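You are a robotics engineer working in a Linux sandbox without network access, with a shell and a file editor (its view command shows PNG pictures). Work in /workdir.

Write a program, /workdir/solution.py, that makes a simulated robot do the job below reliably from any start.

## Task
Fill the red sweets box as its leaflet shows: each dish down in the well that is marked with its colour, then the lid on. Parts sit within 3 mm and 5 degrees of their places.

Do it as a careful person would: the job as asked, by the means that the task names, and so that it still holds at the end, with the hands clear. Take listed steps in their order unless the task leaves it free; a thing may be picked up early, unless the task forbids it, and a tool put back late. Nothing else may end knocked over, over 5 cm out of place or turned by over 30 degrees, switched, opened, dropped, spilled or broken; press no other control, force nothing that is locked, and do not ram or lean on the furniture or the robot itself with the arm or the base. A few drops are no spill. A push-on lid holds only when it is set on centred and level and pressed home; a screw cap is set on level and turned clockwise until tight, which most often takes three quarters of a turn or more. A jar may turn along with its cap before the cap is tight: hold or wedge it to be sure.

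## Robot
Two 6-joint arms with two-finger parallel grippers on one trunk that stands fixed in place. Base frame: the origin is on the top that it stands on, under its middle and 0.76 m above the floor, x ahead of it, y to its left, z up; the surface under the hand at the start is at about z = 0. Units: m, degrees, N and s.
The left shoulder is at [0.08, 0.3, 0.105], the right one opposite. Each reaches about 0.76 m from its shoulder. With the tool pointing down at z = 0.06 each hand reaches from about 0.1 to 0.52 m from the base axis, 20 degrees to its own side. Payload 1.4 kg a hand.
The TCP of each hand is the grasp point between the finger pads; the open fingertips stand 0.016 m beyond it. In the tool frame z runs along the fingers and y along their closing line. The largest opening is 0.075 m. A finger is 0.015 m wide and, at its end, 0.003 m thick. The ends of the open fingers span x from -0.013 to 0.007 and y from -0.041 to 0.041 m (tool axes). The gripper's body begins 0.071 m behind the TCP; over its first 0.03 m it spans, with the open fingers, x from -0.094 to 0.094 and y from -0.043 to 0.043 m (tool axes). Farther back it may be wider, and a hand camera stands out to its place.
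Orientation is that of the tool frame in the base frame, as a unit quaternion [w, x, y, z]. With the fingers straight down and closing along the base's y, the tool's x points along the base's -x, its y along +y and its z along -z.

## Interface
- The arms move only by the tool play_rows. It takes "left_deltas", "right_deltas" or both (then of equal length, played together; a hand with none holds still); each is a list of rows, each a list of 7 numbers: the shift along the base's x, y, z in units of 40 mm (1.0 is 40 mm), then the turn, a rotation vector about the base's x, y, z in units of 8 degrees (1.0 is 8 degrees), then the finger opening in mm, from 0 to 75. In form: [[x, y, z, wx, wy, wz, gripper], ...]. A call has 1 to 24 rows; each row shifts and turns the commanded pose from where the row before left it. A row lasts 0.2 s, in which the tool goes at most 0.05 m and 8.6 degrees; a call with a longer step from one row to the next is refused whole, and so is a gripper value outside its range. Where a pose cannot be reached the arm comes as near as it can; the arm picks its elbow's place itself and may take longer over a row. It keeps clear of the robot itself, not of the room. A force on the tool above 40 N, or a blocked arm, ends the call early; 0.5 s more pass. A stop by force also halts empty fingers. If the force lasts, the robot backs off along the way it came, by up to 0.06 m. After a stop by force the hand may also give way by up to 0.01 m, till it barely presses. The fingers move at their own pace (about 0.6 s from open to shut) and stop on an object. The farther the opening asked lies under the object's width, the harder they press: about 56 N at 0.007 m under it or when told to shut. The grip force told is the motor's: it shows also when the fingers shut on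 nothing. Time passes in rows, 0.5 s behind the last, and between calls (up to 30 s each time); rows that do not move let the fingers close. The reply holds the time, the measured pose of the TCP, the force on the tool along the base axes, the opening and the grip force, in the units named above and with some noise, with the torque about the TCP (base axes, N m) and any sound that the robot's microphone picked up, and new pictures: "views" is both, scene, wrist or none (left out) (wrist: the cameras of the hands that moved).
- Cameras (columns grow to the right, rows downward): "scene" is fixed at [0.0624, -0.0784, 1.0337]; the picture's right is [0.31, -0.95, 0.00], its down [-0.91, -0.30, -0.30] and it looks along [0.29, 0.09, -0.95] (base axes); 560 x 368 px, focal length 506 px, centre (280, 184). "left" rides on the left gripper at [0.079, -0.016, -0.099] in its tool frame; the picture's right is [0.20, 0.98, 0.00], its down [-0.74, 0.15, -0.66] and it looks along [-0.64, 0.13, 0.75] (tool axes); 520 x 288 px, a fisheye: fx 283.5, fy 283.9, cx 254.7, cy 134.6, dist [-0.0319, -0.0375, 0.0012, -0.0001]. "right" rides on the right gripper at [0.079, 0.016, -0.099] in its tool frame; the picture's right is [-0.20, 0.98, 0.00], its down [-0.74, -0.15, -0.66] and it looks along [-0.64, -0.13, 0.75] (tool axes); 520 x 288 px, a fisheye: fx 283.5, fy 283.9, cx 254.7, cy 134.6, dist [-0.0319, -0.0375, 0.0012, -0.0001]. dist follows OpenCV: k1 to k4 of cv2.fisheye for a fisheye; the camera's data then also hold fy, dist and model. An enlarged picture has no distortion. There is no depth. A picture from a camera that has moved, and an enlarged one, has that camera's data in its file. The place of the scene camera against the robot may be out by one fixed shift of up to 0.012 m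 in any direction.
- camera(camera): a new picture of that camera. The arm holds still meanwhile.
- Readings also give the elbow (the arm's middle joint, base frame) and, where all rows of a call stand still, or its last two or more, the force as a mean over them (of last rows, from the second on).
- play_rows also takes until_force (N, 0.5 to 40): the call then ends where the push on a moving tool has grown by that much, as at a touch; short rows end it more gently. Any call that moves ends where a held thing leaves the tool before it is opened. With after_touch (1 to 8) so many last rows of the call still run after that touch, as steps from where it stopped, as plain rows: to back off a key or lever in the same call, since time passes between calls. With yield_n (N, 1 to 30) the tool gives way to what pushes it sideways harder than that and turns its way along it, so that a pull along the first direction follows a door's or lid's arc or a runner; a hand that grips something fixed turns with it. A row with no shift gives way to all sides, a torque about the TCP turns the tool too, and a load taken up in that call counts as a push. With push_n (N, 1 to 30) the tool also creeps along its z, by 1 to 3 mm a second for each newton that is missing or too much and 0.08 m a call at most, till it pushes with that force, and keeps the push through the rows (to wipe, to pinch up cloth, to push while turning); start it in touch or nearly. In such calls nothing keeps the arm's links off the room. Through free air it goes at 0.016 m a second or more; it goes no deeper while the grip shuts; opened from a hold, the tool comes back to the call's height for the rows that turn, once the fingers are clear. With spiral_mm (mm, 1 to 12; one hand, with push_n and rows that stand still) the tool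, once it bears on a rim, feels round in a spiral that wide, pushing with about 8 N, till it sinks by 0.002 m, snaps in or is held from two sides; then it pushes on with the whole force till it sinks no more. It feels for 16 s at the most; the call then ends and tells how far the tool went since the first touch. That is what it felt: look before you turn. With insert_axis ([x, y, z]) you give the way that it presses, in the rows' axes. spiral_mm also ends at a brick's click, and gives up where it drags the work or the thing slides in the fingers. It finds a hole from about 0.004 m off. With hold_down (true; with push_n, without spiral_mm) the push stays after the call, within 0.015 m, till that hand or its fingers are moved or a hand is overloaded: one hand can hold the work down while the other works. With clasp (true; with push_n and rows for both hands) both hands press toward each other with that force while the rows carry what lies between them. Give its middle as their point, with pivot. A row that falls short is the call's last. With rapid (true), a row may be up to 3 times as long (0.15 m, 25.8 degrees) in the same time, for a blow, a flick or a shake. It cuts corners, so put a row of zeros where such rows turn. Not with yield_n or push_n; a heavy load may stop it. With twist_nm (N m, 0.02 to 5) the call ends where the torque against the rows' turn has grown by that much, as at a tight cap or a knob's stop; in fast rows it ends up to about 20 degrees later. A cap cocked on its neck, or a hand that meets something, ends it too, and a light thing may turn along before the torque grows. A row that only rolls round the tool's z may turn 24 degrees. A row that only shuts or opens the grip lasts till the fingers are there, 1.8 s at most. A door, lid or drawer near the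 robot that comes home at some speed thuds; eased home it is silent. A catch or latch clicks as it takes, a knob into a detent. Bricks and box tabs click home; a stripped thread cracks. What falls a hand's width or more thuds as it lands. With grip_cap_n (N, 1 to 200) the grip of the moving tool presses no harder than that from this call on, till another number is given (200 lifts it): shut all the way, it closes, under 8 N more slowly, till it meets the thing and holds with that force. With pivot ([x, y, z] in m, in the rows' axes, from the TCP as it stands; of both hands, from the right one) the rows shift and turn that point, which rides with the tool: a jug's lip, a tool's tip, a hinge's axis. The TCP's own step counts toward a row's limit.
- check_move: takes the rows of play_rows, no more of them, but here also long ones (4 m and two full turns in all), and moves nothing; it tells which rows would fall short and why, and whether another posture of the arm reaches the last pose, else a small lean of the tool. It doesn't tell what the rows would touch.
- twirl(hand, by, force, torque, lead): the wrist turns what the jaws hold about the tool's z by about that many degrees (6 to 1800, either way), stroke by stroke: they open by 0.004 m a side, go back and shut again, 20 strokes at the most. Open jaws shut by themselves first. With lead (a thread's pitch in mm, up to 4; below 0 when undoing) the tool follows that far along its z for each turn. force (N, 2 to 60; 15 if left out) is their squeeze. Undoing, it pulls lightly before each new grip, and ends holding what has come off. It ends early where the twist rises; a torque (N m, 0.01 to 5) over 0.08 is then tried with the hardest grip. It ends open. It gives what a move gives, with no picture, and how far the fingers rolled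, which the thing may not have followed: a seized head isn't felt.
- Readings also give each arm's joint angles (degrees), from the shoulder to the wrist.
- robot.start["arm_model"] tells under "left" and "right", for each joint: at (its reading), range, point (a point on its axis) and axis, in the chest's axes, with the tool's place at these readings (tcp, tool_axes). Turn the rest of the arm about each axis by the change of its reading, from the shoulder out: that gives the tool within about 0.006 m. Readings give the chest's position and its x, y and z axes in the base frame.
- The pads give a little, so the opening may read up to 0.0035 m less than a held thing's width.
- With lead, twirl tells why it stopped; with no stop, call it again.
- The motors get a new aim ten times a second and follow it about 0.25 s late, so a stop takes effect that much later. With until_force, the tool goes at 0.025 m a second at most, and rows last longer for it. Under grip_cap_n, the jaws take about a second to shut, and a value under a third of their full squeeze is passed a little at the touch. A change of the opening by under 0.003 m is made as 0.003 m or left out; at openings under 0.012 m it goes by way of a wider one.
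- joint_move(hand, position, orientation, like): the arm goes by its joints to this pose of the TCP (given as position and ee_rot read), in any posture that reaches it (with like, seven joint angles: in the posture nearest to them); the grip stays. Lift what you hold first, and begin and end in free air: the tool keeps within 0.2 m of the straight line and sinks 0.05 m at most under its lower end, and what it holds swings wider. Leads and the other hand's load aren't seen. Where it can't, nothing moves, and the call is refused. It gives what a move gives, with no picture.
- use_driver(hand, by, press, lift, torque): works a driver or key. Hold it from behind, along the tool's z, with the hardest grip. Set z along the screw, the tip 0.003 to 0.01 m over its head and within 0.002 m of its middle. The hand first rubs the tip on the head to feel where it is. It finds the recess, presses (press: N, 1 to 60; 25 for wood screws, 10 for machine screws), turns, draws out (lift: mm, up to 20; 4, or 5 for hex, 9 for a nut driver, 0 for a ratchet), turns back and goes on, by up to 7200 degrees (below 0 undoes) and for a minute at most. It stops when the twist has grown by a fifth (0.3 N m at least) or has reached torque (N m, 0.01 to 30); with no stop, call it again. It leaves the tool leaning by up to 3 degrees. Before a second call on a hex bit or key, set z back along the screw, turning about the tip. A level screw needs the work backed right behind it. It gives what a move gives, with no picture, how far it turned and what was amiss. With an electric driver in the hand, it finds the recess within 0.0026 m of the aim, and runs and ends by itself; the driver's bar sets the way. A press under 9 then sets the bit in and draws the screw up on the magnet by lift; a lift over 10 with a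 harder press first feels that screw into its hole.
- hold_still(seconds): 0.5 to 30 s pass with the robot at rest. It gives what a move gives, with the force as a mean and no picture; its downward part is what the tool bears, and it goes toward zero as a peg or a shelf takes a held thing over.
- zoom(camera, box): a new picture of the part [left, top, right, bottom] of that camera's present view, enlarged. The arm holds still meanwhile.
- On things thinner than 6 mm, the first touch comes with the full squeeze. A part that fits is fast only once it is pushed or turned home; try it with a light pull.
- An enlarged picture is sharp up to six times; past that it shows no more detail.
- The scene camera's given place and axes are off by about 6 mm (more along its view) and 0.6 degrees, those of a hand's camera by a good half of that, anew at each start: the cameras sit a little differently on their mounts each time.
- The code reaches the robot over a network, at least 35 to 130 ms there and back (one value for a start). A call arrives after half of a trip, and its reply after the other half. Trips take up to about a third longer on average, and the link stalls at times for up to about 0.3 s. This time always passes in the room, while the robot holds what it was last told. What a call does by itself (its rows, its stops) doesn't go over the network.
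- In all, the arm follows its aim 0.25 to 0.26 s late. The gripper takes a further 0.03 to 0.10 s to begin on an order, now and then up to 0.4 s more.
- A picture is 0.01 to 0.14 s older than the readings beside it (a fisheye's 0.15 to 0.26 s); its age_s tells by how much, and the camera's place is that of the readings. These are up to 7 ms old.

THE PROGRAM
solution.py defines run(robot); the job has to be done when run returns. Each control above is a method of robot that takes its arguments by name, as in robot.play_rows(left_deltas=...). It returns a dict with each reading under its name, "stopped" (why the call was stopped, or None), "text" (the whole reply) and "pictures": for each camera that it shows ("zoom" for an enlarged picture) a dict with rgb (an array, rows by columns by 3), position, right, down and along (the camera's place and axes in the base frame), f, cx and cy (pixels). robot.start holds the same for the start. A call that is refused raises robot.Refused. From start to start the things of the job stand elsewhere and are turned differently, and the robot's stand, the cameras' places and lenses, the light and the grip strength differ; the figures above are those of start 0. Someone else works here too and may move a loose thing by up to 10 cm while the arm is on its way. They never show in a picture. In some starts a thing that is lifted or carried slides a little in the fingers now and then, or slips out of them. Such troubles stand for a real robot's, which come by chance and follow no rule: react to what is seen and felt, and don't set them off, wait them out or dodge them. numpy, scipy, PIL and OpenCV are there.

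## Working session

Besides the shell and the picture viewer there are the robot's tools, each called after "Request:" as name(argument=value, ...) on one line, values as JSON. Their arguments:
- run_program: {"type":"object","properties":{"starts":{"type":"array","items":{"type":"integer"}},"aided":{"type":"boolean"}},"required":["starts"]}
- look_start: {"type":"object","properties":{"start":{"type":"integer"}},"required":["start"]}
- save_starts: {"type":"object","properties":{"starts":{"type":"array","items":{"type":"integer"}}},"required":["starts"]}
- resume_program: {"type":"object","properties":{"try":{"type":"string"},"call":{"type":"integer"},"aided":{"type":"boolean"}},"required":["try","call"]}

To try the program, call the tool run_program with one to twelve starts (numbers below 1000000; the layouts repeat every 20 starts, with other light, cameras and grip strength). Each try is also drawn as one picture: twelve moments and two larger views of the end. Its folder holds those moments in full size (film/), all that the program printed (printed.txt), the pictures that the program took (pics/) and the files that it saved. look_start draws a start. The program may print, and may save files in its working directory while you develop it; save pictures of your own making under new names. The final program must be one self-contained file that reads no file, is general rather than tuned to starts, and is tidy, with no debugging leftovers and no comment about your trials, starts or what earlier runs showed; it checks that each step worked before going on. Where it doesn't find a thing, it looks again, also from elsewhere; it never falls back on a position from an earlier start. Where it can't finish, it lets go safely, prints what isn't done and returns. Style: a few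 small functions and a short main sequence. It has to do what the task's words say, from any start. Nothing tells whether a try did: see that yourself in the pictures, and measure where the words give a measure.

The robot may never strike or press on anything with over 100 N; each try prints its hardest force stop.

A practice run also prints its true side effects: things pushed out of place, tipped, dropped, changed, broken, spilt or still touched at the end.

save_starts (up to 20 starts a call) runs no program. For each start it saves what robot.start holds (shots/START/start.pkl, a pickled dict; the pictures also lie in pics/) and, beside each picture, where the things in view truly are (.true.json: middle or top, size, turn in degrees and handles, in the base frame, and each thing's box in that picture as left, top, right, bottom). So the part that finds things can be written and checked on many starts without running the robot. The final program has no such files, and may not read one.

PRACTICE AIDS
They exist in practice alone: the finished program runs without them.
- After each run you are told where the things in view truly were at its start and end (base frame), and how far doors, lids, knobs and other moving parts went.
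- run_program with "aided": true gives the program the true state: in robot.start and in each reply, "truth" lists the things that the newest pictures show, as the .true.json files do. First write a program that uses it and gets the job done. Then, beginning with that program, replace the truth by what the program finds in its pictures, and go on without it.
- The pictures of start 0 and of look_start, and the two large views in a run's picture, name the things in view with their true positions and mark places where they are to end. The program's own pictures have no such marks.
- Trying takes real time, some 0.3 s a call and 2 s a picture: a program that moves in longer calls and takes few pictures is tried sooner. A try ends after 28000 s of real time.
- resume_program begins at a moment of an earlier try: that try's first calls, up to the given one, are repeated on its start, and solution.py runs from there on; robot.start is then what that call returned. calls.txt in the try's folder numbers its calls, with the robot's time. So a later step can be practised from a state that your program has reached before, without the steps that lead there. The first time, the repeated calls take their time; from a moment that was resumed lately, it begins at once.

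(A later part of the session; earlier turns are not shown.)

```bash
cd /workdir; wc -l dev/sol.py; sed -n 1,420p dev/sol.py
```

```text
890 dev/sol.py
"""Fills the sweets box: each dish into the well of its colour, then the lid.

The scene camera finds the parts. A hand's camera guides each grip and, seeing the held part and the box in one
picture, steers the part into its place. Poses are 4 x 4 matrices, lengths are in metres and angles in degrees.
"""
from collections import namedtuple
from contextlib import suppress
from copy import copy

import cv2
import numpy as np
from numpy.linalg import inv, norm
from scipy.optimize import linear_sum_assignment
from scipy.spatial import ConvexHull
from scipy.spatial.transform import Rotation

MM = 0.001


class Setback(Exception):
    """A step did not work."""


def require(condition, trouble):
    if not condition:
        raise Setback(trouble)


# ---------------------------------------------------------------- geometry

def frame(shift=(0, 0, 0), turn=(0, 0, 0)):
    """A pose from a shift and a rotation vector."""
    pose = np.eye(4)
    pose[:3, :3] = Rotation.from_rotvec(turn, degrees=True).as_matrix()
    pose[:3, 3] = shift
    return pose


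def spot(x=0.0, y=0.0, z=0.0, yaw=0.0):
    return frame((x, y, z), (0, 0, yaw))


def carried(pose, points):
    return points @ pose[:3, :3].T + pose[:3, 3]


def turn_of(pose):
    return Rotation.from_matrix(pose[:3, :3]).as_rotvec(degrees=True)


def tilt_of(pose):
    return np.degrees(np.arccos(np.clip(pose[2, 2], -1, 1)))


def levelled(pose, z=0.0):
    return spot(*pose[:2, 3], z, np.degrees(np.arctan2(pose[1, 0] - pose[0, 1], pose[0, 0] + pose[1, 1])))


def apart(a, b):
    """How far two poses lie apart, with a degree counted as a millimetre."""
    return np.hypot(norm(a[:3, 3] - b[:3, 3]), MM * norm(turn_of(inv(a) @ b)))


def solid(points):
    """The planes that bound the points' convex hull."""
    return np.unique(ConvexHull(points).equations.round(6), axis=0)


def prism(outline, bottom, top):
    return solid([(x, y, z) for x, y in outline for z in (bottom, top)])


# ---------------------------------------------------------------- the parts

WHITE, GOLD, DARK = range(3)            # the channels in which edges are sought
STRETCH = 0.004                         # an edge is felt this far to both sides of each of its points
RIM, FOOT = 0.0026, 0.003               # the width of a dish's rim, the height of its foot
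CAP = 0.003                             # the height of the gold on the box's walls
FLOOR, WALL = 0.012, 0.022              # the heights of the box's floor and walls
WELL = 0.0643                           # from the box's middle to an outer well's

# edges: what it is known by; screens: solids that hide what lies behind; grip: the height and width to hold it at.
Shape = namedtuple("Shape", "outline height symmetry edges screens grip", defaults=((), None))


def hexagon(apothem):
    angles = np.radians(np.arange(30, 391, 60))
    return np.c_[np.cos(angles), np.sin(angles)] * apothem / np.cos(np.pi / 6)


def trapezoid(inset):
    """The outline of an outer dish; its long side faces +x."""
    x = 0.028 - inset
    long, short = 0.0345 + np.array([x, -x]) * np.tan(np.pi / 6) - inset / np.cos(np.pi / 6)
    return np.array([(x, -long), (x, long), (-x, short), (-x, -short), (x, -long)])


def edges(paths, top, channel, drop=0.0):
    """Points on level paths that have a face on their left which is bright in the channel.

    Each row: x, y, z, the way out of the face (x, y), how far its bright side reaches down, the channel.
    """
    rows = []
    for a, b in (side for path in paths for side in zip(path, path[1:])):
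        length = norm(b - a)
        for run in np.linspace(STRETCH, length - STRETCH, int(length / STRETCH) - 1):
            rows.append([*(a + (b - a) * run / length), top, (b - a)[1] / length, (a - b)[0] / length, drop, channel])
    return np.array(rows)


def dish(outline, height, symmetry, heap):
    """outline(inset) gives the dish's outline; heap is how far the sweets stand above its rim."""
    lines = [edges([outline(0)], height, WHITE), edges([outline(RIM)[::-1]], height, WHITE, 0.002), edges([outline(0)], FOOT, WHITE)]
    screens = [prism(outline(1.5 * MM), FOOT + 1.5 * MM, height - 1.5 * MM), prism(outline(0.009), height / 2, height + heap - MM)]
    return Shape(outline(0), height, symmetry, np.vstack(lines), screens, (height - 0.006, 0.056))


def hexagon_ring(inner, outer, bottom, top):
    return [prism([*hexagon(inner)[i:i + 2], *hexagon(outer)[i:i + 2]], bottom, top) for i in range(6)]


DIVIDERS = [side @ spot(yaw=yaw)[:2, :2].T for yaw in range(30, 390, 60)
            for side in np.array([[(0.041, -0.0014), (0.108, -0.0014)], [(0.108, 0.0014), (0.041, 0.0014)]])]
BOX = Shape(hexagon(0.106), WALL, 60,
            edges([hexagon(0.0968), hexagon(0.0937)[::-1], hexagon(0.0346), hexagon(0.0292)[::-1], *DIVIDERS], WALL, GOLD, CAP),
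            [prism(hexagon(0.095), 0, WALL - CAP)])
OUTER_DISH = dish(trapezoid, 0.030, 360, 0.001)
MIDDLE_DISH = dish(lambda inset: hexagon(0.028 - inset), 0.046, 60, 0.004)
LID = Shape(hexagon(0.103), 0.055, 60, edges([hexagon(0.103), hexagon(0.0893)[::-1]], 0.055, GOLD),
            [*hexagon_ring(0.0893, 0.103, 0.052, 0.0535), *hexagon_ring(0.099, 0.103, 0, 0.052),
             prism(hexagon(0.012), 0.055, 0.081)], (0.072, 0.022))

# In the leaflet's order: the colours of the sweets and of their well's mark (see View.colour).
COLOURS = {"red": ((0.89, -0.02, -0.15), (1.04, -0.01, 0.00)),
           "white": ((-0.01, -0.02, 0.06), (-0.01, -0.02, 0.13)),
           "orange": ((0.57, 0.69, 0.05), (0.51, 0.82, 0.12)),
           "green": ((-0.33, 0.48, -0.29), (-0.29, 0.47, -0.11)),
           "yellow": ((0.11, 0.83, 0.08), (0.08, 0.84, 0.11)),
           "brown": ((0.32, 0.13, -0.37), (0.37, 0.18, -0.24)),
           "pink": ((0.36, -0.18, 0.02), (0.29, -0.15, 0.10))}
SWEETS, MARKS = np.array(list(COLOURS.values())).swapaxes(0, 1)
WELLS = [spot(yaw=yaw) @ spot(WELL, 0, FLOOR) for yaw in range(0, 360, 60)] + [spot(z=FLOOR)]


class Part:
    """pose: where it was last seen; seat: its place in the box's frame; rest: where it sits in that frame."""

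    def __init__(self, name, shape, seat=None):
        self.name, self.shape, self.seat = name, shape, seat
        self.pose, self.lost, self.rest = spot(), True, None
        self.corners = np.c_[shape.outline, np.zeros(len(shape.outline))]


# ---------------------------------------------------------------- seeing

class View:
    """A picture, the pose of the camera that took it, and the solids (planes, pose) known to be in the way."""

    def __init__(self, picture):
        self.picture, self.screens = picture, []
        self.pose = frame(picture["position"], turn_of(np.array([picture[a] for a in ("right", "down", "along")]).T))
        self.rgb = picture["rgb"].astype(np.float32)
        r, g, b = cv2.split(cv2.GaussianBlur(self.rgb, (0, 0), 0.6))
        self.channels = cv2.merge([np.minimum(g, b), g - b, -r])

    def behind(self, part):
        """The same view with the part in the way."""
        view = copy(self)
        view.screens = [*self.screens, *((planes, part.pose) for planes in part.shape.screens)]
        return view

    def pixels(self, points):
        x, y, z = np.moveaxis((points - self.pose[:3, 3]) @ self.pose[:3, :3], -1, 0)
        p = self.picture
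        if p.get("model") == "fisheye":
            radius = np.hypot(x, y) + 1e-12
            angle = np.minimum(np.arctan2(radius, z), 1.3)
            scale = angle * np.polyval([*p["dist"][::-1], 1], angle ** 2) / radius
        else:
            scale = 1 / np.maximum(z, 1e-3)
        return np.stack([p["f"] * x * scale + p["cx"], p.get("fy", p["f"]) * y * scale + p["cy"]], -1) - 0.5

    def within(self, pixels, border=3):
        return np.all((pixels > border) & (pixels < np.array(self.rgb.shape[1::-1]) - 1 - border), axis=-1)

    def shows(self, points, screens=()):
        """Which of the points lie in the picture and behind no known solid."""
        seen = self.within(self.pixels(points))
        for planes, pose in [*self.screens, *screens]:
            planes = planes @ inv(pose)
            near, far = (p @ planes[:, :3].T + planes[:, 3] - MM for p in (points, self.pose[:3, 3]))
            cross = near / (near - far + 1e-12)
            seen &= np.where(near > far, cross, 0).max(axis=1) >= np.where(near < far, cross, 1).min(axis=1).clip(0, 1)
        return seen

    def colour(self, points):
        """At the points, against the room's grey: log red/green, log green/blue and half of log red."""
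        points = points[self.shows(points)]
        if len(points) < 20:
            return np.full(3, 9.0)
        room = self.rgb[::4, ::4].reshape(-1, 3)
        room = room[(room.max(axis=1) > 80) & (room.max(axis=1) < 235)]
        hue = np.ptp(room, axis=1) / room.max(axis=1)
        grey = np.median(room[hue <= max(0.25, hue.min())], axis=0)
        r, g, b = np.log((np.median(sampled(self.rgb, self.pixels(points)[None])[0], axis=0) + 10) / (grey + 10))
        return np.array([r - g, g - b, r / 2])


def patch(pose, radius):
    return carried(pose, radius * np.mgrid[-1:1:9j, -1:1:9j, 0:1].reshape(3, -1).T)


def sampled(image, pixels):
    return cv2.remap(image, pixels.astype(np.float32), None, cv2.INTER_LINEAR, borderMode=cv2.BORDER_REPLICATE)


def visible_edges(view, shape, pose):
    """The shape's edge points in view, in its frame: places, ways out, channels, whether they face the camera,
    and how far up or down from there the edge may seem to lie (a side that faces the camera can be light or dark)."""
    points, out = shape.edges[:, :3].copy(), np.c_[shape.edges[:, 3:5], np.zeros(len(shape.edges))]
    facing = np.sum((carried(inv(pose), view.pose[:3, 3]) - points) * out, axis=1) > 0
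    vague = np.outer(facing * shape.edges[:, 5] / 2, (0, 0, 1))
    seen = view.shows(carried(pose, points), [(planes, pose) for planes in shape.screens])
    return (a[seen] for a in (points - vague, out, shape.edges[:, 6].astype(int), facing, vague))


def edge_offsets(view, pose, points, out, channel, reach):
    """How far (pixels) the picture's edges lie from the points, along which directions, and pixels a metre."""
    at = view.pixels(carried(pose, points))
    along, outward = (view.pixels(carried(pose, points + STRETCH * d)) - at for d in (np.cross(out, (0, 0, 1)), out))
    scale = np.maximum(norm(along, axis=1), norm(outward, axis=1)) / STRETCH
    across = along[:, ::-1] * (1, -1) / norm(along, axis=1)[:, None]
    across *= np.sign(np.sum(across * outward, axis=1))[:, None]
    spread = np.linspace(-1, 1, 33)
    steps = spread * np.maximum(reach * scale, 2.5)[:, None]
    line = at[:, None] + steps[..., None] * across[:, None]
    falls = [(sampled(view.channels, line + (run * along - 0.75 * across)[:, None])
              - sampled(view.channels, line + (run * along + 0.75 * across)[:, None]))[np.arange(len(at)), :, channel]
             for run in np.linspace(-0.9, 0.9, 7)]
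    fall = np.mean(falls, axis=0) - 0.5 * np.std(falls, axis=0)
    before, middle, after = fall[:, :-2], fall[:, 1:-1], fall[:, 2:]
    worth = (middle >= before) * (middle > after) * (middle > 1.5) * middle * np.exp(-spread[1:-1] ** 2)
    summit = steps[:, 1:-1] + steps[:, 17:18] * (after - before) / np.maximum(4 * middle - 2 * after - 2 * before, 1e-6)
    return np.where(worth.any(axis=1), summit[np.arange(len(at)), worth.argmax(axis=1)], np.nan), across, scale


def fit(view, shape, pose, doubt, reaches=(5, 4, 3, 2, 1.5, 1, 1)):
    """Draws the shape's edges onto those in the picture. Gives the share of edge points that agree, and the pose.

    doubt: how far the first pose may be out along and about its axes; reaches: how far (mm) each round searches.
    """
    first, share = pose, 0.0
    stiffness = np.r_[doubt, 0.3] ** -2.0        # the seventh unknown is how much blur widens bright lines (pixels)
    units = np.r_[[0.1 * MM] * 3, [0.1] * 3]
    nudges = [frame(n[:3], n[3:]) for n in np.diag(units)]
    for reach in reaches:
        points, out, channel, facing, vague = visible_edges(view, shape, pose)
        if len(points) < 16:
            return 0.0, pose
        offset, across, scale = edge_offsets(view, pose, points, out, channel, reach * MM + vague[:, 2])
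        at = view.pixels(carried(pose, points))
        *moves, leeway = [np.sum((view.pixels(carried(pose, moved)) - at) * across, axis=1)
                          for moved in [*(carried(n, points) for n in nudges), points + vague]]
        slope = np.c_[np.transpose(moves) / units, np.ones(len(at))]
        found, offset = np.isfinite(offset), np.nan_to_num(offset)
        drift = np.r_[(inv(first) @ pose)[:3, 3], turn_of(inv(first) @ pose), 0]
        width, step = np.maximum(0.3 * reach * MM * scale, 0.6) + 1.5 * np.abs(leeway), np.zeros(7)
        for _ in range(5):
            weight = 0.3 * found / (width * (1 + ((offset - slope @ step) / width) ** 2)) ** 2
            step = np.linalg.solve(slope.T * weight @ slope + np.diag(stiffness),
                                   slope.T * weight @ offset - stiffness * drift)
        pose = pose @ frame(step[:3], step[3:6])
        agree = found & (np.abs(offset - slope @ step) < 1.3 * width)
        share = agree.sum() / max(np.sum(agree | ~facing), min(0.35 * len(shape.edges), 80))
    return share, pose


def straight_lines(view, plane, channel, half, cell):
    """The picture laid onto a plane, as a field of edge directions (doubled angles) of 2 * half + 1 cells square."""
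    axis = (np.arange(4 * half + 2) - 2 * half - 0.5) * cell / 2
    x, y = np.meshgrid(axis, axis)
    pixels = view.pixels(carried(plane, np.dstack([x, y, 0 * x])))
    grain = np.clip(norm(pixels[2 * half, 2 * half] - pixels[2 * half + 1, 2 * half + 1]), 0.5, 10)
    plan = sampled(cv2.GaussianBlur(view.channels[..., channel], (0, 0), 0.3 * grain), pixels)
    slope = (cv2.Sobel(plan, -1, 1, 0) + 1j * cv2.Sobel(plan, -1, 0, 1)) / 8 * view.within(pixels)
    lines = slope ** 2 / (np.abs(slope) ** 2 + 9)
    lines = np.dstack([lines.real, lines.imag]).astype(np.float32)
    return cv2.GaussianBlur(cv2.resize(lines, None, fx=0.5, fy=0.5, interpolation=cv2.INTER_AREA), (0, 0), 0.8)


def candidates(view, shape, guess, reach, swing, count, cell=0.002):
    """The poses within reach and swing of the guess where the picture has edges like the shape's."""
    half, span = int(norm(shape.edges[:, :2], axis=1).max() / cell) + 2, int(reach / cell)
    swing = min(swing, shape.symmetry / 2)
    yaws = np.linspace(-swing, swing, int(swing * half / 40) + 3)
    scores = np.zeros((len(yaws), 2 * span + 1, 2 * span + 1), np.float32)
    for top, channel in np.unique(shape.edges[shape.edges[:, 2] > FOOT][:, (2, 6)], axis=0):
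        x, y, _, out_x, out_y = shape.edges[shape.edges[:, 2] == top, :5].T
        lines = straight_lines(view, guess @ spot(z=top), int(channel), half + span, cell)
        for score, turn in zip(scores, np.exp(1j * np.radians(yaws))):
            at, way = (x + 1j * y) * turn / cell, ((out_x + 1j * out_y) * turn) ** 2
            stencil = np.zeros((2 * half + 1, 2 * half + 1, 2), np.float32)
            np.add.at(stencil, (np.rint(at.imag).astype(int) + half, np.rint(at.real).astype(int) + half),
                      np.c_[way.real, way.imag])
            score += cv2.matchTemplate(lines, stencil, cv2.TM_CCORR)
    score, which = scores.max(axis=0), scores.argmax(axis=0)
    for _ in range(count):
        row, column = np.unravel_index(score.argmax(), score.shape)
        yield guess @ spot((column - span) * cell, (row - span) * cell, 0, yaws[which[row, column]])
        cv2.circle(score, (int(column), int(row)), 2 + span // 10, float(scores.min()), -1)


def sightings(view, shape, guess, reach, swing, count=4, height=0.005, tilt=2.0):
    """The poses near the guess at which the shape fits the picture, each behind its share of agreement, best first."""
    doubt = (0.01, 0.01, height, tilt, tilt, 5.0)
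    fits = [fit(view, shape, pose, doubt) for pose in candidates(view, shape, guess, reach, swing, count)]
    return sorted(fits, key=lambda f: -f[0])


def sight(view, part, *searches):
    """Looks for the part where it should be, then by each search (see sightings). Notes where it is, if it is seen."""
    best, enough = fit(view, part.shape, part.pose, (0.005, 0.005, 0.005, 3, 3, 3)), 0.85
    for search in searches:
        if best[0] < enough:
            best, enough = max(best, sightings(view, part.shape, part.pose, *search)[0], key=lambda f: f[0]), 0.68
    if best[0] > 0.68:
        part.pose = best[1]
    return best[0] > 0.68


def weakest_side(view, shape, pose):
    """The share of edge points that agree with the picture on that side of a dish's rim where it is least."""
    points, out, channel, facing, vague = visible_edges(view, shape, pose)
    offset, _, scale = edge_offsets(view, pose, points, out, channel, MM + vague[:, 2])
    agree, sides = np.abs(offset) < 0.7 + vague[:, 2] * scale, solid(shape.outline)
    side = (points[:, :2] @ sides[:, :2].T + sides[:, 2]).argmax(axis=1)
    counted = (agree | ~facing) & (points[:, 2] > FOOT)
    return min(np.sum(agree & counted & (side == i)) / max(np.sum(counted & (side == i)), 4) for i in range(len(sides)))


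def is_it(view, part, share, pose):
    """Whether a fit shows this very part. A dish needs all of its sides, a white rim and sweets of its colour."""
    if part.name not in COLOURS or share < 0.7:
        return share > 0.75
    rim = part.shape.edges[part.shape.edges[:, 5] > 0]
    tint = view.colour(carried(pose, rim[:, :3] - np.c_[rim[:, 3:5], 0 * rim[:, 0]] * RIM / 2))[1]
    misses = view.colour(patch(pose @ spot(z=part.shape.height - 0.003), 0.015)) - SWEETS
    misses[:, 2] *= np.where(misses[:, 2] < 0, 0.4, 1)      # it may lie in shade
    misses = norm(misses, axis=1)
    return (abs(tint) < 0.3 and misses.min() < 0.5 and list(COLOURS)[misses.argmin()] == part.name
            and weakest_side(view, part.shape, pose) > 0.58)


# ---------------------------------------------------------------- the arms

DOWN = frame(turn=(0, 180, 0))
PAD = np.array([-0.002, 0, 0.008])      # the middle of the finger pads, in the tool frame
CLEAR = 0.07                            # the height at which a dish passes over everything but the lid's knob
FINGER = solid(MM * np.array([(5, 0, 14), (-6, 0, 14), (-33, 0, -20), (-33, 0, -60), (20, 0, -60), (5, 3, 14), (-6, 3, 14),
                              (10, 12, -20), (-20, 12, -20), (15, 25, -60), (-25, 25, -60)]))
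# The open fingers' outlines as the left camera sees them: y, and a path of (x, z), in the tool frame (mm).
FINGER_LINES = [(37.5, [(-2.9, 13.7), (-29.6, -24.5)]), (43, [(26.2, -52.4), (11.3, -20.8), (-2.4, 26.0)]),
                (-37.5, [(4.9, 14.2), (-6.1, 13.9), (-32.7, -19.1)]), (-43, [(12.5, -29.2), (8.5, -15.8), (2.1, 18.5)])]


class Hand:
    """One arm. Its pose is the reading, corrected by what its camera has shown of the table's slope and height.

    load: the pose of the part that it holds, in the tool frame.
    """

    def __init__(self, robot, name, side):
        self.robot, self.name, self.side = robot, name, side
        self.base, self.skew, self.sag = np.array([0.06, 0.3 * side]), np.zeros(3), 0.0
        self.opening, self.levelled, self.load = 75.0, False, None
        self.note(robot.start)
        self.camera = inv(self.pose) @ View(robot.start["pictures"][name]).pose

    def note(self, reply):
        turn = Rotation.from_quat(np.roll(reply[f"{self.name}_ee_rot"], -1)).as_rotvec(degrees=True)
        self.pose = self.corrected(frame(reply[f"{self.name}_position"], turn))
        self.gap = reply[f"{self.name}_opening"]

    def bearing(self, points):
        return np.arctan2(points[..., 1] - self.base[1], points[..., 0] - self.base[0])

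    def corrected(self, poses, way=1):
        """True poses from readings, or the other way (-1). The skew turns along with the arm."""
        slope = (self.skew[0] + 1j * self.skew[1]) * np.exp(1j * self.bearing(poses[..., :3, 3])).ravel()
        turn = Rotation.from_rotvec(way * np.c_[slope.real, slope.imag, 0 * slope.real]).as_matrix()
        poses = poses.copy()
        poses[..., :3, :3] = turn.reshape(poses[..., :3, :3].shape) @ poses[..., :3, :3]
        poses[..., 2, 3] += way * self.sag
        return poses

    def level(self, seen):
        """Corrects the hand's pose by a thing that stands on the table. Gives the thing's corrected pose."""
        reading, relative = self.corrected(self.pose, -1), inv(self.pose) @ seen
        self.skew += np.cross(seen[:3, 2], (0, 0, 1)) @ spot(yaw=np.degrees(self.bearing(reading[:3, 3])))[:3, :3]
        self.sag -= (self.corrected(reading) @ relative)[2, 3]
        self.pose, self.levelled = self.corrected(reading), True
        return self.pose @ relative

    def joints(self, poses):
        """The arm's bearing, the elbow's bend, the wrist's pitch and the roll at these tool poses."""
        x, y, z, tcp = np.moveaxis(self.corrected(poses, -1)[..., :3, :], -1, 0)
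        wrist = tcp - 0.044 * x - 0.1663 * z
        bearing = self.bearing(wrist)
        x_out, y_out, z_out = (a[..., 0] * np.cos(bearing) + a[..., 1] * np.sin(bearing) for a in (x, y, z))
        pitch = np.arctan2(z_out, z[..., 2]) % (2 * np.pi)
        out = norm(wrist[..., :2] - self.base, axis=-1) - 0.02 - 0.074 * np.sin(pitch)
        up = wrist[..., 2] - 0.105 - 0.074 * np.cos(pitch)
        bend = np.arccos(np.clip((out ** 2 + up ** 2 - 0.264 ** 2 - 0.2522 ** 2) / (2 * 0.264 * 0.2522), -1, 1))
        forearm = np.arctan2(out, up) - np.arctan2(0.2522 * np.sin(bend), 0.264 + 0.2522 * np.cos(bend)) + bend + 0.24
        roll = np.arctan2(*(a_out * np.cos(pitch) - a[..., 2] * np.sin(pitch) for a, a_out in ((y, y_out), (x, x_out))))
        return np.degrees([bearing, bend, pitch - forearm, roll])

    def slack(self, poses):
        """What the joint nearest to its end has to spare at these tool poses."""
        _, bend, pitch, roll = self.joints(poses)
```

```bash
cd /workdir; sed -n 420,900p dev/sol.py
```

```text
        _, bend, pitch, roll = self.joints(poses)
        return np.min([(bend - 15) / 3, 88 - pitch, (118 - np.abs(roll)) / 2], axis=0)

    def raised(self, lift):
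        """The pose that much above the present one, or as high as the arm gets."""
        poses = [spot(z=z) @ self.pose for z in np.linspace(max(lift, 0), 0, 12)]
        return next((pose for pose in poses if self.slack(pose) > 1), self.pose)

    def route(self, goal, height):
        """Poses that lead up to the height, across clear of the arm's base and the leaflet, and down to the goal."""
        start = self.pose
        spin = (self.joints(goal) - self.joints(start))[[0, 3]].sum()
        lean = turn_of(spot(yaw=-spin) @ goal @ inv(start))
        count = int(max(abs(spin) / 15, norm(goal[:3, 3] - start[:3, 3]) / 0.04)) + 2
        poses = [self.raised(height - start[2, 3])]
        for share in np.linspace(0, 1, count):
            pose = spot(yaw=share * spin) @ frame(turn=share * lean) @ start
            out = np.minimum(start[:2, 3] + share * (goal[:2, 3] - start[:2, 3]), (0.43, 1)) - self.base
            for radius in np.arange(max(norm(out), 0.2), 0.19, -0.01):
                pose[:3, 3] = (*(self.base + out * radius / norm(out)), height)
                if self.slack(pose) > 2:
                    break
            poses.append(pose)
        return [*poses, goal]

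    def rows(self, poses, stride, swing):
        rows = []
        for a, b in zip([self.pose, *poses], poses):
            shift, turn = b[:3, 3] - a[:3, 3], turn_of(self.corrected(b, -1) @ inv(self.corrected(a, -1)))
            count = int(max(norm(shift) / stride, norm(turn) / swing)) + 1
            rows += [[*map(float, np.r_[shift / 0.04, turn / 8] / count), self.opening]] * count
        return rows

    def play(self, rows, **limits):
        """Tells whether the rows ran to their end."""
        reply = self.robot.play_rows(**{f"{self.name}_deltas": rows}, views="none", **limits)
        self.note(reply)
        require(self.load is None or self.gap > 0.008, "it slipped out of the fingers")
        return not reply["stopped"]

    def move(self, poses, **limits):
        rows = self.rows(poses, 0.03, 8)
        return all(self.play(rows[first:first + 24], **limits) for first in range(0, len(rows), 24))

    def travel(self, goal, height=0.125):
        """Goes to the goal; by way of the height, unless the goal is near. Tells whether it got there."""
        for _ in range(3):
            self.move([goal] if apart(self.pose, goal) < 0.04 else self.route(goal, height))
            if apart(self.pose, goal) < 0.012:
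                return True
        return False

    def above(self, goal):
        """The pose from which to come down to the goal; if it can be, one that keeps the goal in the camera's view."""
        back = goal @ spot(0.015, 0, -CLEAR)
        return back if self.slack(back) > 2 and norm(back[:2, 3] - self.base) > 0.18 else spot(z=CLEAR) @ goal

    def could_reach(self, goal):
        """Asks the robot whether the arm keeps clear of itself on coming down to the goal."""
        poses = [*self.route(self.above(goal), 0.125)[::-1][:-1:2][::-1], goal]
        return "fall short" not in self.robot.check_move(**{f"{self.name}_deltas": self.rows(poses, 9, 999)})["text"]

    def set_fingers(self, opening):
        self.opening = float(opening)
        self.play([[0.0] * 6 + [self.opening]] * 3)

    def let_go(self):
        self.load = None
        self.set_fingers(min(self.gap / MM + 10, 75))
        self.move([self.raised(0.05)])

    def park(self):
        goal = spot(0.12, 0.45 * self.side, 0.14, 70 * self.side) @ DOWN
        if apart(self.pose, goal) > 0.03:
            self.travel(goal, 0.14)

    def look(self):
        view = View(self.robot.camera(camera=self.name)["pictures"][self.name])
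        view.pose = self.pose @ self.camera
        view.screens = [(FINGER, self.pose @ np.diag([1, side, 1, 1]) @ spot(y=self.gap / 2)) for side in (1, -1)]
        return view

    def overlook(self, place, height=0.14):
        """Views of the place from above, from one side after another."""
        ahead = np.degrees(self.bearing(place[:3, 3]))
        poses = [spot(*place[:2, 3], height, ahead + turn) @ frame((-back, 0, 0), (0, lean, 0)) @ DOWN
                 for back, lean in ((0.065, -10), (0.11, -20), (0.02, 10)) for turn in (0, 50, -50, 100, -100)]
        poses = [pose for pose in poses if self.slack(pose) > 2 and norm(pose[:2, 3] - self.base) > 0.18]
        for pose in poses[::len(poses) // 6 + 1]:
            self.travel(pose, height)
            yield self.look()

    def find_camera(self):
        """Corrects the camera's place on the gripper by where it sees the open fingers."""
        view, upright = self.look(), frame(turn=(90, 0, 0))
        view.screens = []
        lines = [edges([MM * np.array(path)], MM * y * self.side, DARK) for y, path in FINGER_LINES]
        fingers = Shape(None, None, None, np.vstack(lines))
        fits = [fit(view, fingers, self.pose @ upright @ spot(x, 0, z), (0.004,) * 3 + (0.3,) * 3, (8, 6, 4, 3, 2, 1.5, 1))
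                for x in (-0.004, 0, 0.004) for z in (-0.004, 0, 0.004)]
        share, pose = max(fits, key=lambda f: f[0])
        if share > 0.5:
            self.camera[:3, 3] -= (inv(self.pose) @ pose)[:3, 3]


# ---------------------------------------------------------------- the job

Way = namedtuple("Way", "hand grasp goal direct")

# Points of the gripper that must stay clear of other things, in the tool frame.
PROBES = MM * np.array([(x, side * y, z) for side in (1, -1) for x, y, z in (
    (0, 37, 14), (-20, 36, -4), (-33, 36, -20), (-90, 25, -75), (-45, 43, -71), (45, 43, -71), (94, 30, -75))])


class Job:
    def __init__(self, robot):
        self.robot = robot
        self.hands = [Hand(robot, "left", 1), Hand(robot, "right", -1)]
        self.box = Part("box", BOX)
        self.dishes = [Part(name, MIDDLE_DISH if name == "pink" else OUTER_DISH) for name in COLOURS]
        self.lid = Part("lid", LID, spot(z=FLOOR))
        self.scene_shift, self.tried = np.zeros(3), []

    def loose(self):
        return [part for part in (self.box, *self.dishes, self.lid) if part.rest is None]

    def clear(self, part):
        """The height at which the part is carried."""
        return CLEAR + 0.01 * (part is self.lid)

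    def settle(self, part, rest):
        """Notes where a part sits in the box. The box is known by the rims of the dishes in it, too."""
        part.rest = rest
        rims, screens = [BOX.edges], [*BOX.screens]
        for inside in (d for d in self.dishes if d.rest is not None):
            rim = inside.shape.edges[inside.shape.edges[:, 2] > FOOT]
            rim[:, :3], rim[:, 3:5] = carried(inside.rest, rim[:, :3]), rim[:, 3:5] @ inside.rest[:2, :2].T
            rims.append(rim.round(6))
            screens += [planes @ inv(inside.rest) for planes in inside.shape.screens]
        self.box.shape = BOX._replace(edges=np.vstack(rims), screens=screens)

    def crowded(self, part, points, margin):
        """Which of the sets of points come within the margin of a thing other than the part."""
        hit = np.zeros(points.shape[:-2], bool)
        for thing in (self.box, *self.dishes, self.lid):
            pose = thing.pose if thing.rest is None else self.box.pose @ thing.rest
            if thing is not part and not thing.lost:
                planes = prism(thing.shape.outline, -1, thing.shape.height) @ inv(pose)
                hit |= (points @ planes[:, :3].T + planes[:, 3] < margin).all(axis=-1).any(axis=-1)
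        return hit


def scene_views(job):
    """Enlarged pictures that cover the work area, each with the place that it looks at."""
    whole = View(job.robot.camera(camera="scene")["pictures"]["scene"])
    for x, y in np.mgrid[0.2:0.46:2j, -0.34:0.38:4j].reshape(2, -1).T:
        pixels = whole.pixels(np.mgrid[x - 0.19:x + 0.19:2j, y - 0.19:y + 0.19:2j, 0:0.06:2j].reshape(3, -1).T)
        low, high = np.maximum(pixels.min(axis=0), 0), np.minimum(pixels.max(axis=0), whole.rgb.shape[1::-1])
        if np.all(high - low > 40):
            view = View(job.robot.zoom(camera="scene", box=[int(v) for v in (*low, *high)])["pictures"]["zoom"])
            view.pose[:3, 3] += job.scene_shift
            yield view, spot(x, y)


def lookouts(job):
    """Ever more thorough rounds of views: with the arms aside, with the arms ahead, and from the hands."""
    for hand in job.hands:
        hand.park()
    yield scene_views(job)
    for hand in job.hands:
        hand.travel(spot(0.36, 0.34 * hand.side, 0.15) @ DOWN, 0.15)
    yield scene_views(job)
    for hand, other in (job.hands, job.hands[::-1]):
        other.park()
        for radius, lean in ((0.2, 15), (0.33, 0)):
            for bearing in np.arange(-75, 40, 28) * hand.side:
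                place = spot(*hand.base, 0, bearing) @ spot(radius + 0.05)
                hand.travel(place @ frame((-0.05, 0, 0.15), (0, lean, 0)) @ DOWN, 0.15)
                yield [(hand.look(), place)]


def survey(job):
    """Looks for the parts whose places are not known."""
    missing = [part for part in job.loose() if part.lost]
    for views in lookouts(job) if missing else ():
        best = dict.fromkeys(missing, 0.0)
        for view, place in views:
            place[:3, :3] = levelled(job.box.pose)[:3, :3]      # so that the wells keep their numbers
            for shape in {id(part.shape): part.shape for part in missing}.values():
                for share, pose in sightings(view, shape, place, 0.14, 180, 8 if shape is OUTER_DISH else 3, 0.01, 5):
                    for part in missing:
                        if part.shape is shape and share > best[part] and is_it(view, part, share, pose):
                            best[part], part.pose, part.lost = share, levelled(pose), False
        missing = [part for part in missing if part.lost]
        if not missing:
            break


def read_marks(job, view):
    """Gives each dish the well that is marked with its colour, if the view shows the marks clearly."""
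    marks = np.array([view.colour(patch(job.box.pose @ well, 0.004)) for well in WELLS[:6]])
    misses = norm(MARKS[:6, None] - marks, axis=-1).clip(0, 0.6)
    _, wells = linear_sum_assignment(misses)
    if np.sum(misses[range(6), wells] < 0.35) >= 5:
        for part, well in zip(job.dishes, (*wells, 6)):
            part.seat = WELLS[well]


def study_box(job, hand):
    """Looks down on the box: reads its marks, and corrects the hand's readings and the scene camera's by it."""
    box = job.box
    job.hands[hand.side > 0].park()
    for view in hand.overlook(box.pose):
        before = box.pose
        if not sight(view, box, (0.05, 10, 4, 0.01, 4), (0.13, 30, 6, 0.01, 4)):
            continue
        if job.dishes[0].seat is None:
            read_marks(job, view)
        box.pose = hand.level(box.pose)
        shift = box.pose[:3, 3] - before[:3, 3]
        if not job.scene_shift.any() and norm(shift) < 0.035:
            job.scene_shift = shift
            for part in job.loose()[1:]:
                part.pose = frame(shift) @ part.pose
        if job.dishes[0].seat is not None:
            return
    box.lost = True
    raise Setback("the box and its marks are not in sight")


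def grasps(shape):
    """The tool poses, in the part's frame, at which it can be held, and how awkward each is."""
    if shape is LID:
        yaws = [(yaw, 0) for yaw in range(0, 360, 15)]
    else:
        yaws = [(yaw, askew) for yaw in range(90, 450, min(shape.symmetry, 180)) for askew in (0, -15, 15)]
    leans = np.array([-40, -30, -20, -10, 0, 10, 20, 30])
    poses = [spot(0, 0, shape.grip[0], yaw + askew) @ DOWN @ frame(turn=(0, -lean, 0)) @ frame(-PAD)
             for yaw, askew in yaws for lean in leans]
    return np.array(poses), np.array([((lean + 8) / 15) ** 2 + abs(askew) for _, askew in yaws for lean in leans])


def trouble(job, hand, part, poses, holds):
    """For each pose of the part and each grasp: how hard it is on the hand to come down to it; endless if it can't."""
    tools = np.reshape(poses, (-1, 1, 4, 4)) @ holds
    above = tools.copy()
    above[..., 2, 3] = job.clear(part) + holds[:, 2, 3]
    slack = np.minimum(hand.slack(tools), hand.slack(above))
    probes = PROBES @ tools[..., :3, :3].swapaxes(-1, -2) + tools[..., None, :3, 3]
    cramped = job.crowded(part, probes, 0.002) | (probes[..., 2].min(axis=-1) < 0.008)
    return np.where(slack > 1.5, 12 / slack.clip(1.5, 12), np.inf) + 30 * cramped


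def free_spots(job, part):
    spots = [spot(x, y, 0, yaw) for x in np.arange(0.14, 0.43, 0.035) for y in np.arange(-0.35, 0.4, 0.05)
             for yaw in range(0, part.shape.symmetry, 30)
             if min(np.hypot(x - 0.06, abs(y) - 0.3) - 0.05, np.hypot(x, y)) > 0.14]
    points = np.vstack([part.corners, (part.corners[1:] + part.corners[:-1]) / 2, part.corners / 2])
    return np.array(spots)[~job.crowded(part, np.array([carried(s, points) for s in spots]), 0.02)]


def plan(job, part):
    """The easiest way to the part's seat or, if no one grasp gets it there, to a free spot from where one does."""
    holds, awkward = grasps(part.shape)
    seats = np.array([part.seat @ spot(yaw=yaw) for yaw in range(0, 360, part.shape.symmetry)])
    spots = free_spots(job, part)
    goals = np.concatenate([job.box.pose @ seats, spots])
    put = {hand: trouble(job, hand, part, goals, holds) + awkward for hand in job.hands}
    onward = np.min([(put[hand] + put[hand][:len(seats)].min(axis=0)).min(axis=1) for hand in job.hands], axis=0) + 6
    onward[:len(seats)] = 0
    effort = onward + np.array([10 * apart(part.pose, goal) for goal in goals])
    ways = []
    for hand in job.hands:
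        costs = trouble(job, hand, part, part.pose, holds) + put[hand] + effort[:, None]
        for hold, cost, goal in zip(holds, costs.min(axis=0), costs.argmin(axis=0)):
            way = Way(hand, hold, seats[goal], True) if goal < len(seats) else Way(hand, hold, goals[goal], False)
            tries = sum(old.hand is hand and old.direct and np.allclose(old.grasp, hold) for old in job.tried)
            ways.append((cost + 1.5 * tries, way))
    for cost, way in sorted(ways, key=lambda w: w[0]):
        if cost < np.inf and way.hand.could_reach(part.pose @ way.grasp):
            return way
    part.lost = True
    raise Setback("no hand reaches it")


def steer(hand, part, aim, tolerance):
    """Looks and moves in turn till the tool is where aim() wants it, as measured at the part's corners."""
    for attempt in range(8):
        target = aim()
        corners = carried(part.pose, part.corners)
        misses = (carried(target @ inv(hand.pose), corners) - corners) * (1, 1, 0.3)
        if norm(misses, axis=1).max() < tolerance * (1 + attempt / 8):
            return
        require(hand.slack(target) > 0.7, "the hand does not reach that far")
        hand.move([target], **({"until_force": 15} if target[2, 3] < hand.pose[2, 3] - 0.008 else {}))
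    raise Setback("the hand does not get to its place")


def find_again(job, hand, part):
    """Looks for a part that has been moved or has fallen: it may lie on the table or the box, level or aslant."""
    lies = [(0, 0, 0), *((z, x, y) for x, y in ((0, 0), (15, 0), (-15, 0), (0, 15), (0, -15)) for z in (FLOOR, 0.03))]
    for view in hand.overlook(part.pose, 0.14 + 0.03 * (part is job.lid)):
        view = view.behind(job.box)
        for z, *tilt in lies:
            guess = levelled(part.pose, z) @ frame(turn=(*tilt, 0))
            for share, pose in sightings(view, part.shape, guess, *((0.07, 60, 3) if z else (0.13, 180, 6)), 0.01, 10):
                if is_it(view, part, share, pose):
                    part.pose = pose
                    return
    part.lost = True
    raise Setback("it is not where it was")


def approach(job, part):
    """Brings an open hand above the part, following it if it has been moved. Gives the way to go on by."""
    sure = False
    for _ in range(6):
        way = plan(job, part)
        hand, before = way.hand, part.pose
        if not hand.levelled:
            study_box(job, hand)
            continue
        job.hands[hand.side > 0].park()
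        hand.opening = 68.0
        if not hand.travel(hand.above(part.pose @ way.grasp)):
            job.tried.append(way)
            continue
        view = hand.look().behind(job.box)
        if not (sight(view, part, (0.035, 15)) and (sure or is_it(view, part, 1, part.pose))):
            part.pose = before
            find_again(job, hand, part)
        elif apart(before, part.pose) < 0.02:
            return way
        sure = True
    raise Setback("the hand does not get above it")


def watch_load(job, hand, part):
    """Finds where the held part lies in the hand. Gives the view."""
    view, part.pose = hand.look(), hand.pose @ hand.load
    require(sight(view.behind(job.box), part, (0.01, 10), (0.025, 25, 6, 0.01, 10)), "it is not seen in the hand")
    hand.load = inv(hand.pose) @ part.pose
    return view


def pick_up(job, part, way):
    hand = way.hand

    def aim():
        require(sight(hand.look().behind(job.box), part, (0.015, 10)), "it is not where it was")
        return part.pose @ spot(z=0.03) @ way.grasp

    steer(hand, part, aim, 2.5 * MM)
    hand.move([part.pose @ way.grasp], until_force=12)
    hand.set_fingers(0)
    require(abs(hand.gap - part.shape.grip[1]) < 0.008, "the fingers missed it")
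    hand.load = inv(hand.pose) @ part.pose
    hand.move([hand.raised(max(job.clear(part) - part.pose[2, 3], 0.04))])
    watch_load(job, hand, part)


def carry(job, hand, part, place):
    """Takes the held part to above the place; higher up where the way leads over the lid's knob."""
    goal = spot(z=job.clear(part) - place[2, 3]) @ place @ inv(hand.load)
    passing = min(norm(pose[:2, 3] - job.lid.pose[:2, 3]) for pose in hand.route(goal, goal[2, 3]))
    hand.travel(goal, goal[2, 3] + 0.03 * (part is not job.lid and passing < 0.1))


def set_down(job, hand, part, place):
    """Puts the held part on the table."""
    carry(job, hand, part, place)
    with suppress(Setback):
        watch_load(job, hand, part)
    part.pose = levelled(hand.pose @ hand.load)
    hand.move([spot(z=-0.005) @ part.pose @ inv(hand.load)], until_force=8)
    hand.let_go()


def seated(job, part):
    """Whether the part was last seen in its seat with all its corners down."""
    off = inv(job.box.pose @ part.seat) @ part.pose
    return norm(off[:2, 3]) < 0.005 and np.abs(carried(off, part.corners)[:, 2]).max() < 0.005


def lower_into_box(job, part, way):
    """Steers the held part down into its seat; where it catches, lifts it and tries again."""
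    hand, box = way.hand, job.box

    def aim(height, *searches):
        box.lost = not sight(watch_load(job, hand, part).behind(part), box, (0.015, 6), *searches)
        require(not box.lost, "the box is not where it was")
        return box.pose @ way.goal @ spot(z=height) @ inv(hand.load)

    carry(job, hand, part, box.pose @ way.goal)
    hand.move([aim(job.clear(part) - FLOOR, (0.04, 10), (0.13, 30, 6))])
    steer(hand, part, lambda: aim(0.036), 2.5 * MM)
    for _ in range(3):
        steer(hand, part, lambda: aim(0.015), 1.0 * MM)
        hand.move([spot(z=(box.pose @ way.goal - part.pose)[2, 3] - 0.002) @ hand.pose], until_force=10)
        aim(0)
        if seated(job, part):
            return
        hand.move([hand.raised(0.008)])
    raise Setback("it does not go down")


def check_seat(job, hand, part):
    """Makes sure that the part sits in its seat now that it is let go, and notes just where."""
    view, box = hand.look(), job.box
    require(sight(view.behind(box), part, (0.015, 10)) and sight(view.behind(part), box, (0.015, 6))
            and seated(job, part), "it is not seen in its seat")
    down = box.pose @ levelled(inv(box.pose) @ part.pose, FLOOR)
    _, pose = fit(view.behind(box), part.shape, down, (0.003, 0.003, 0.0001, 0.05, 0.05, 2), (3, 2, 1.5, 1, 1))
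    job.settle(part, levelled(inv(box.pose) @ pose, FLOOR))


def bring(job, part):
    """Takes the part to its seat, or one leg of the way there."""
    survey(job)
    require(not (part.lost or job.box.lost), "it or the box is not to be found")
    if part.seat is None:
        study_box(job, job.hands[int(job.box.pose[1, 3] < -0.05)])
    way = approach(job, part)
    job.tried.append(way)
    pick_up(job, part, way)
    if way.direct:
        lower_into_box(job, part, way)
        way.hand.let_go()
        check_seat(job, way.hand, part)
    else:
        set_down(job, way.hand, part, way.goal)


def recover(job, hand, part):
    """After a setback: puts down what the hand still holds, and gets it clear."""
    if hand.load is not None:
        with suppress(Setback):
            hand.move([hand.raised(job.clear(part) - (hand.pose @ hand.load)[2, 3])])
            spots = free_spots(job, part)
            costs = trouble(job, hand, part, spots, inv(hand.load)[None])[:, 0]
            set_down(job, hand, part, spots[np.argmin(costs + [10 * apart(part.pose, place) for place in spots])])
    if hand.opening == 0:
        part.pose = part.pose if hand.load is None else hand.pose @ hand.load
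        hand.let_go()
        with suppress(Setback):
            find_again(job, hand, part)


def put_in(job, part):
    """Tells whether the part has got into its seat."""
    job.tried = []
    for _ in range(8):
        try:
            bring(job, part)
        except (Setback, job.robot.Refused) as setback:
            print(f"{part.name}: {setback}")
            for hand in job.hands:
                recover(job, hand, part)
        if part.rest is not None:
            return True
    return False


def run(robot):
    job = Job(robot)
    for hand in job.hands:
        hand.find_camera()
    done = all(put_in(job, part) for part in (*job.dishes, job.lid))
    for hand in job.hands:
        hand.park()
    print("The box is filled and closed." if done else f"Not in place: {', '.join(p.name for p in job.loose()[1:])}.")
```

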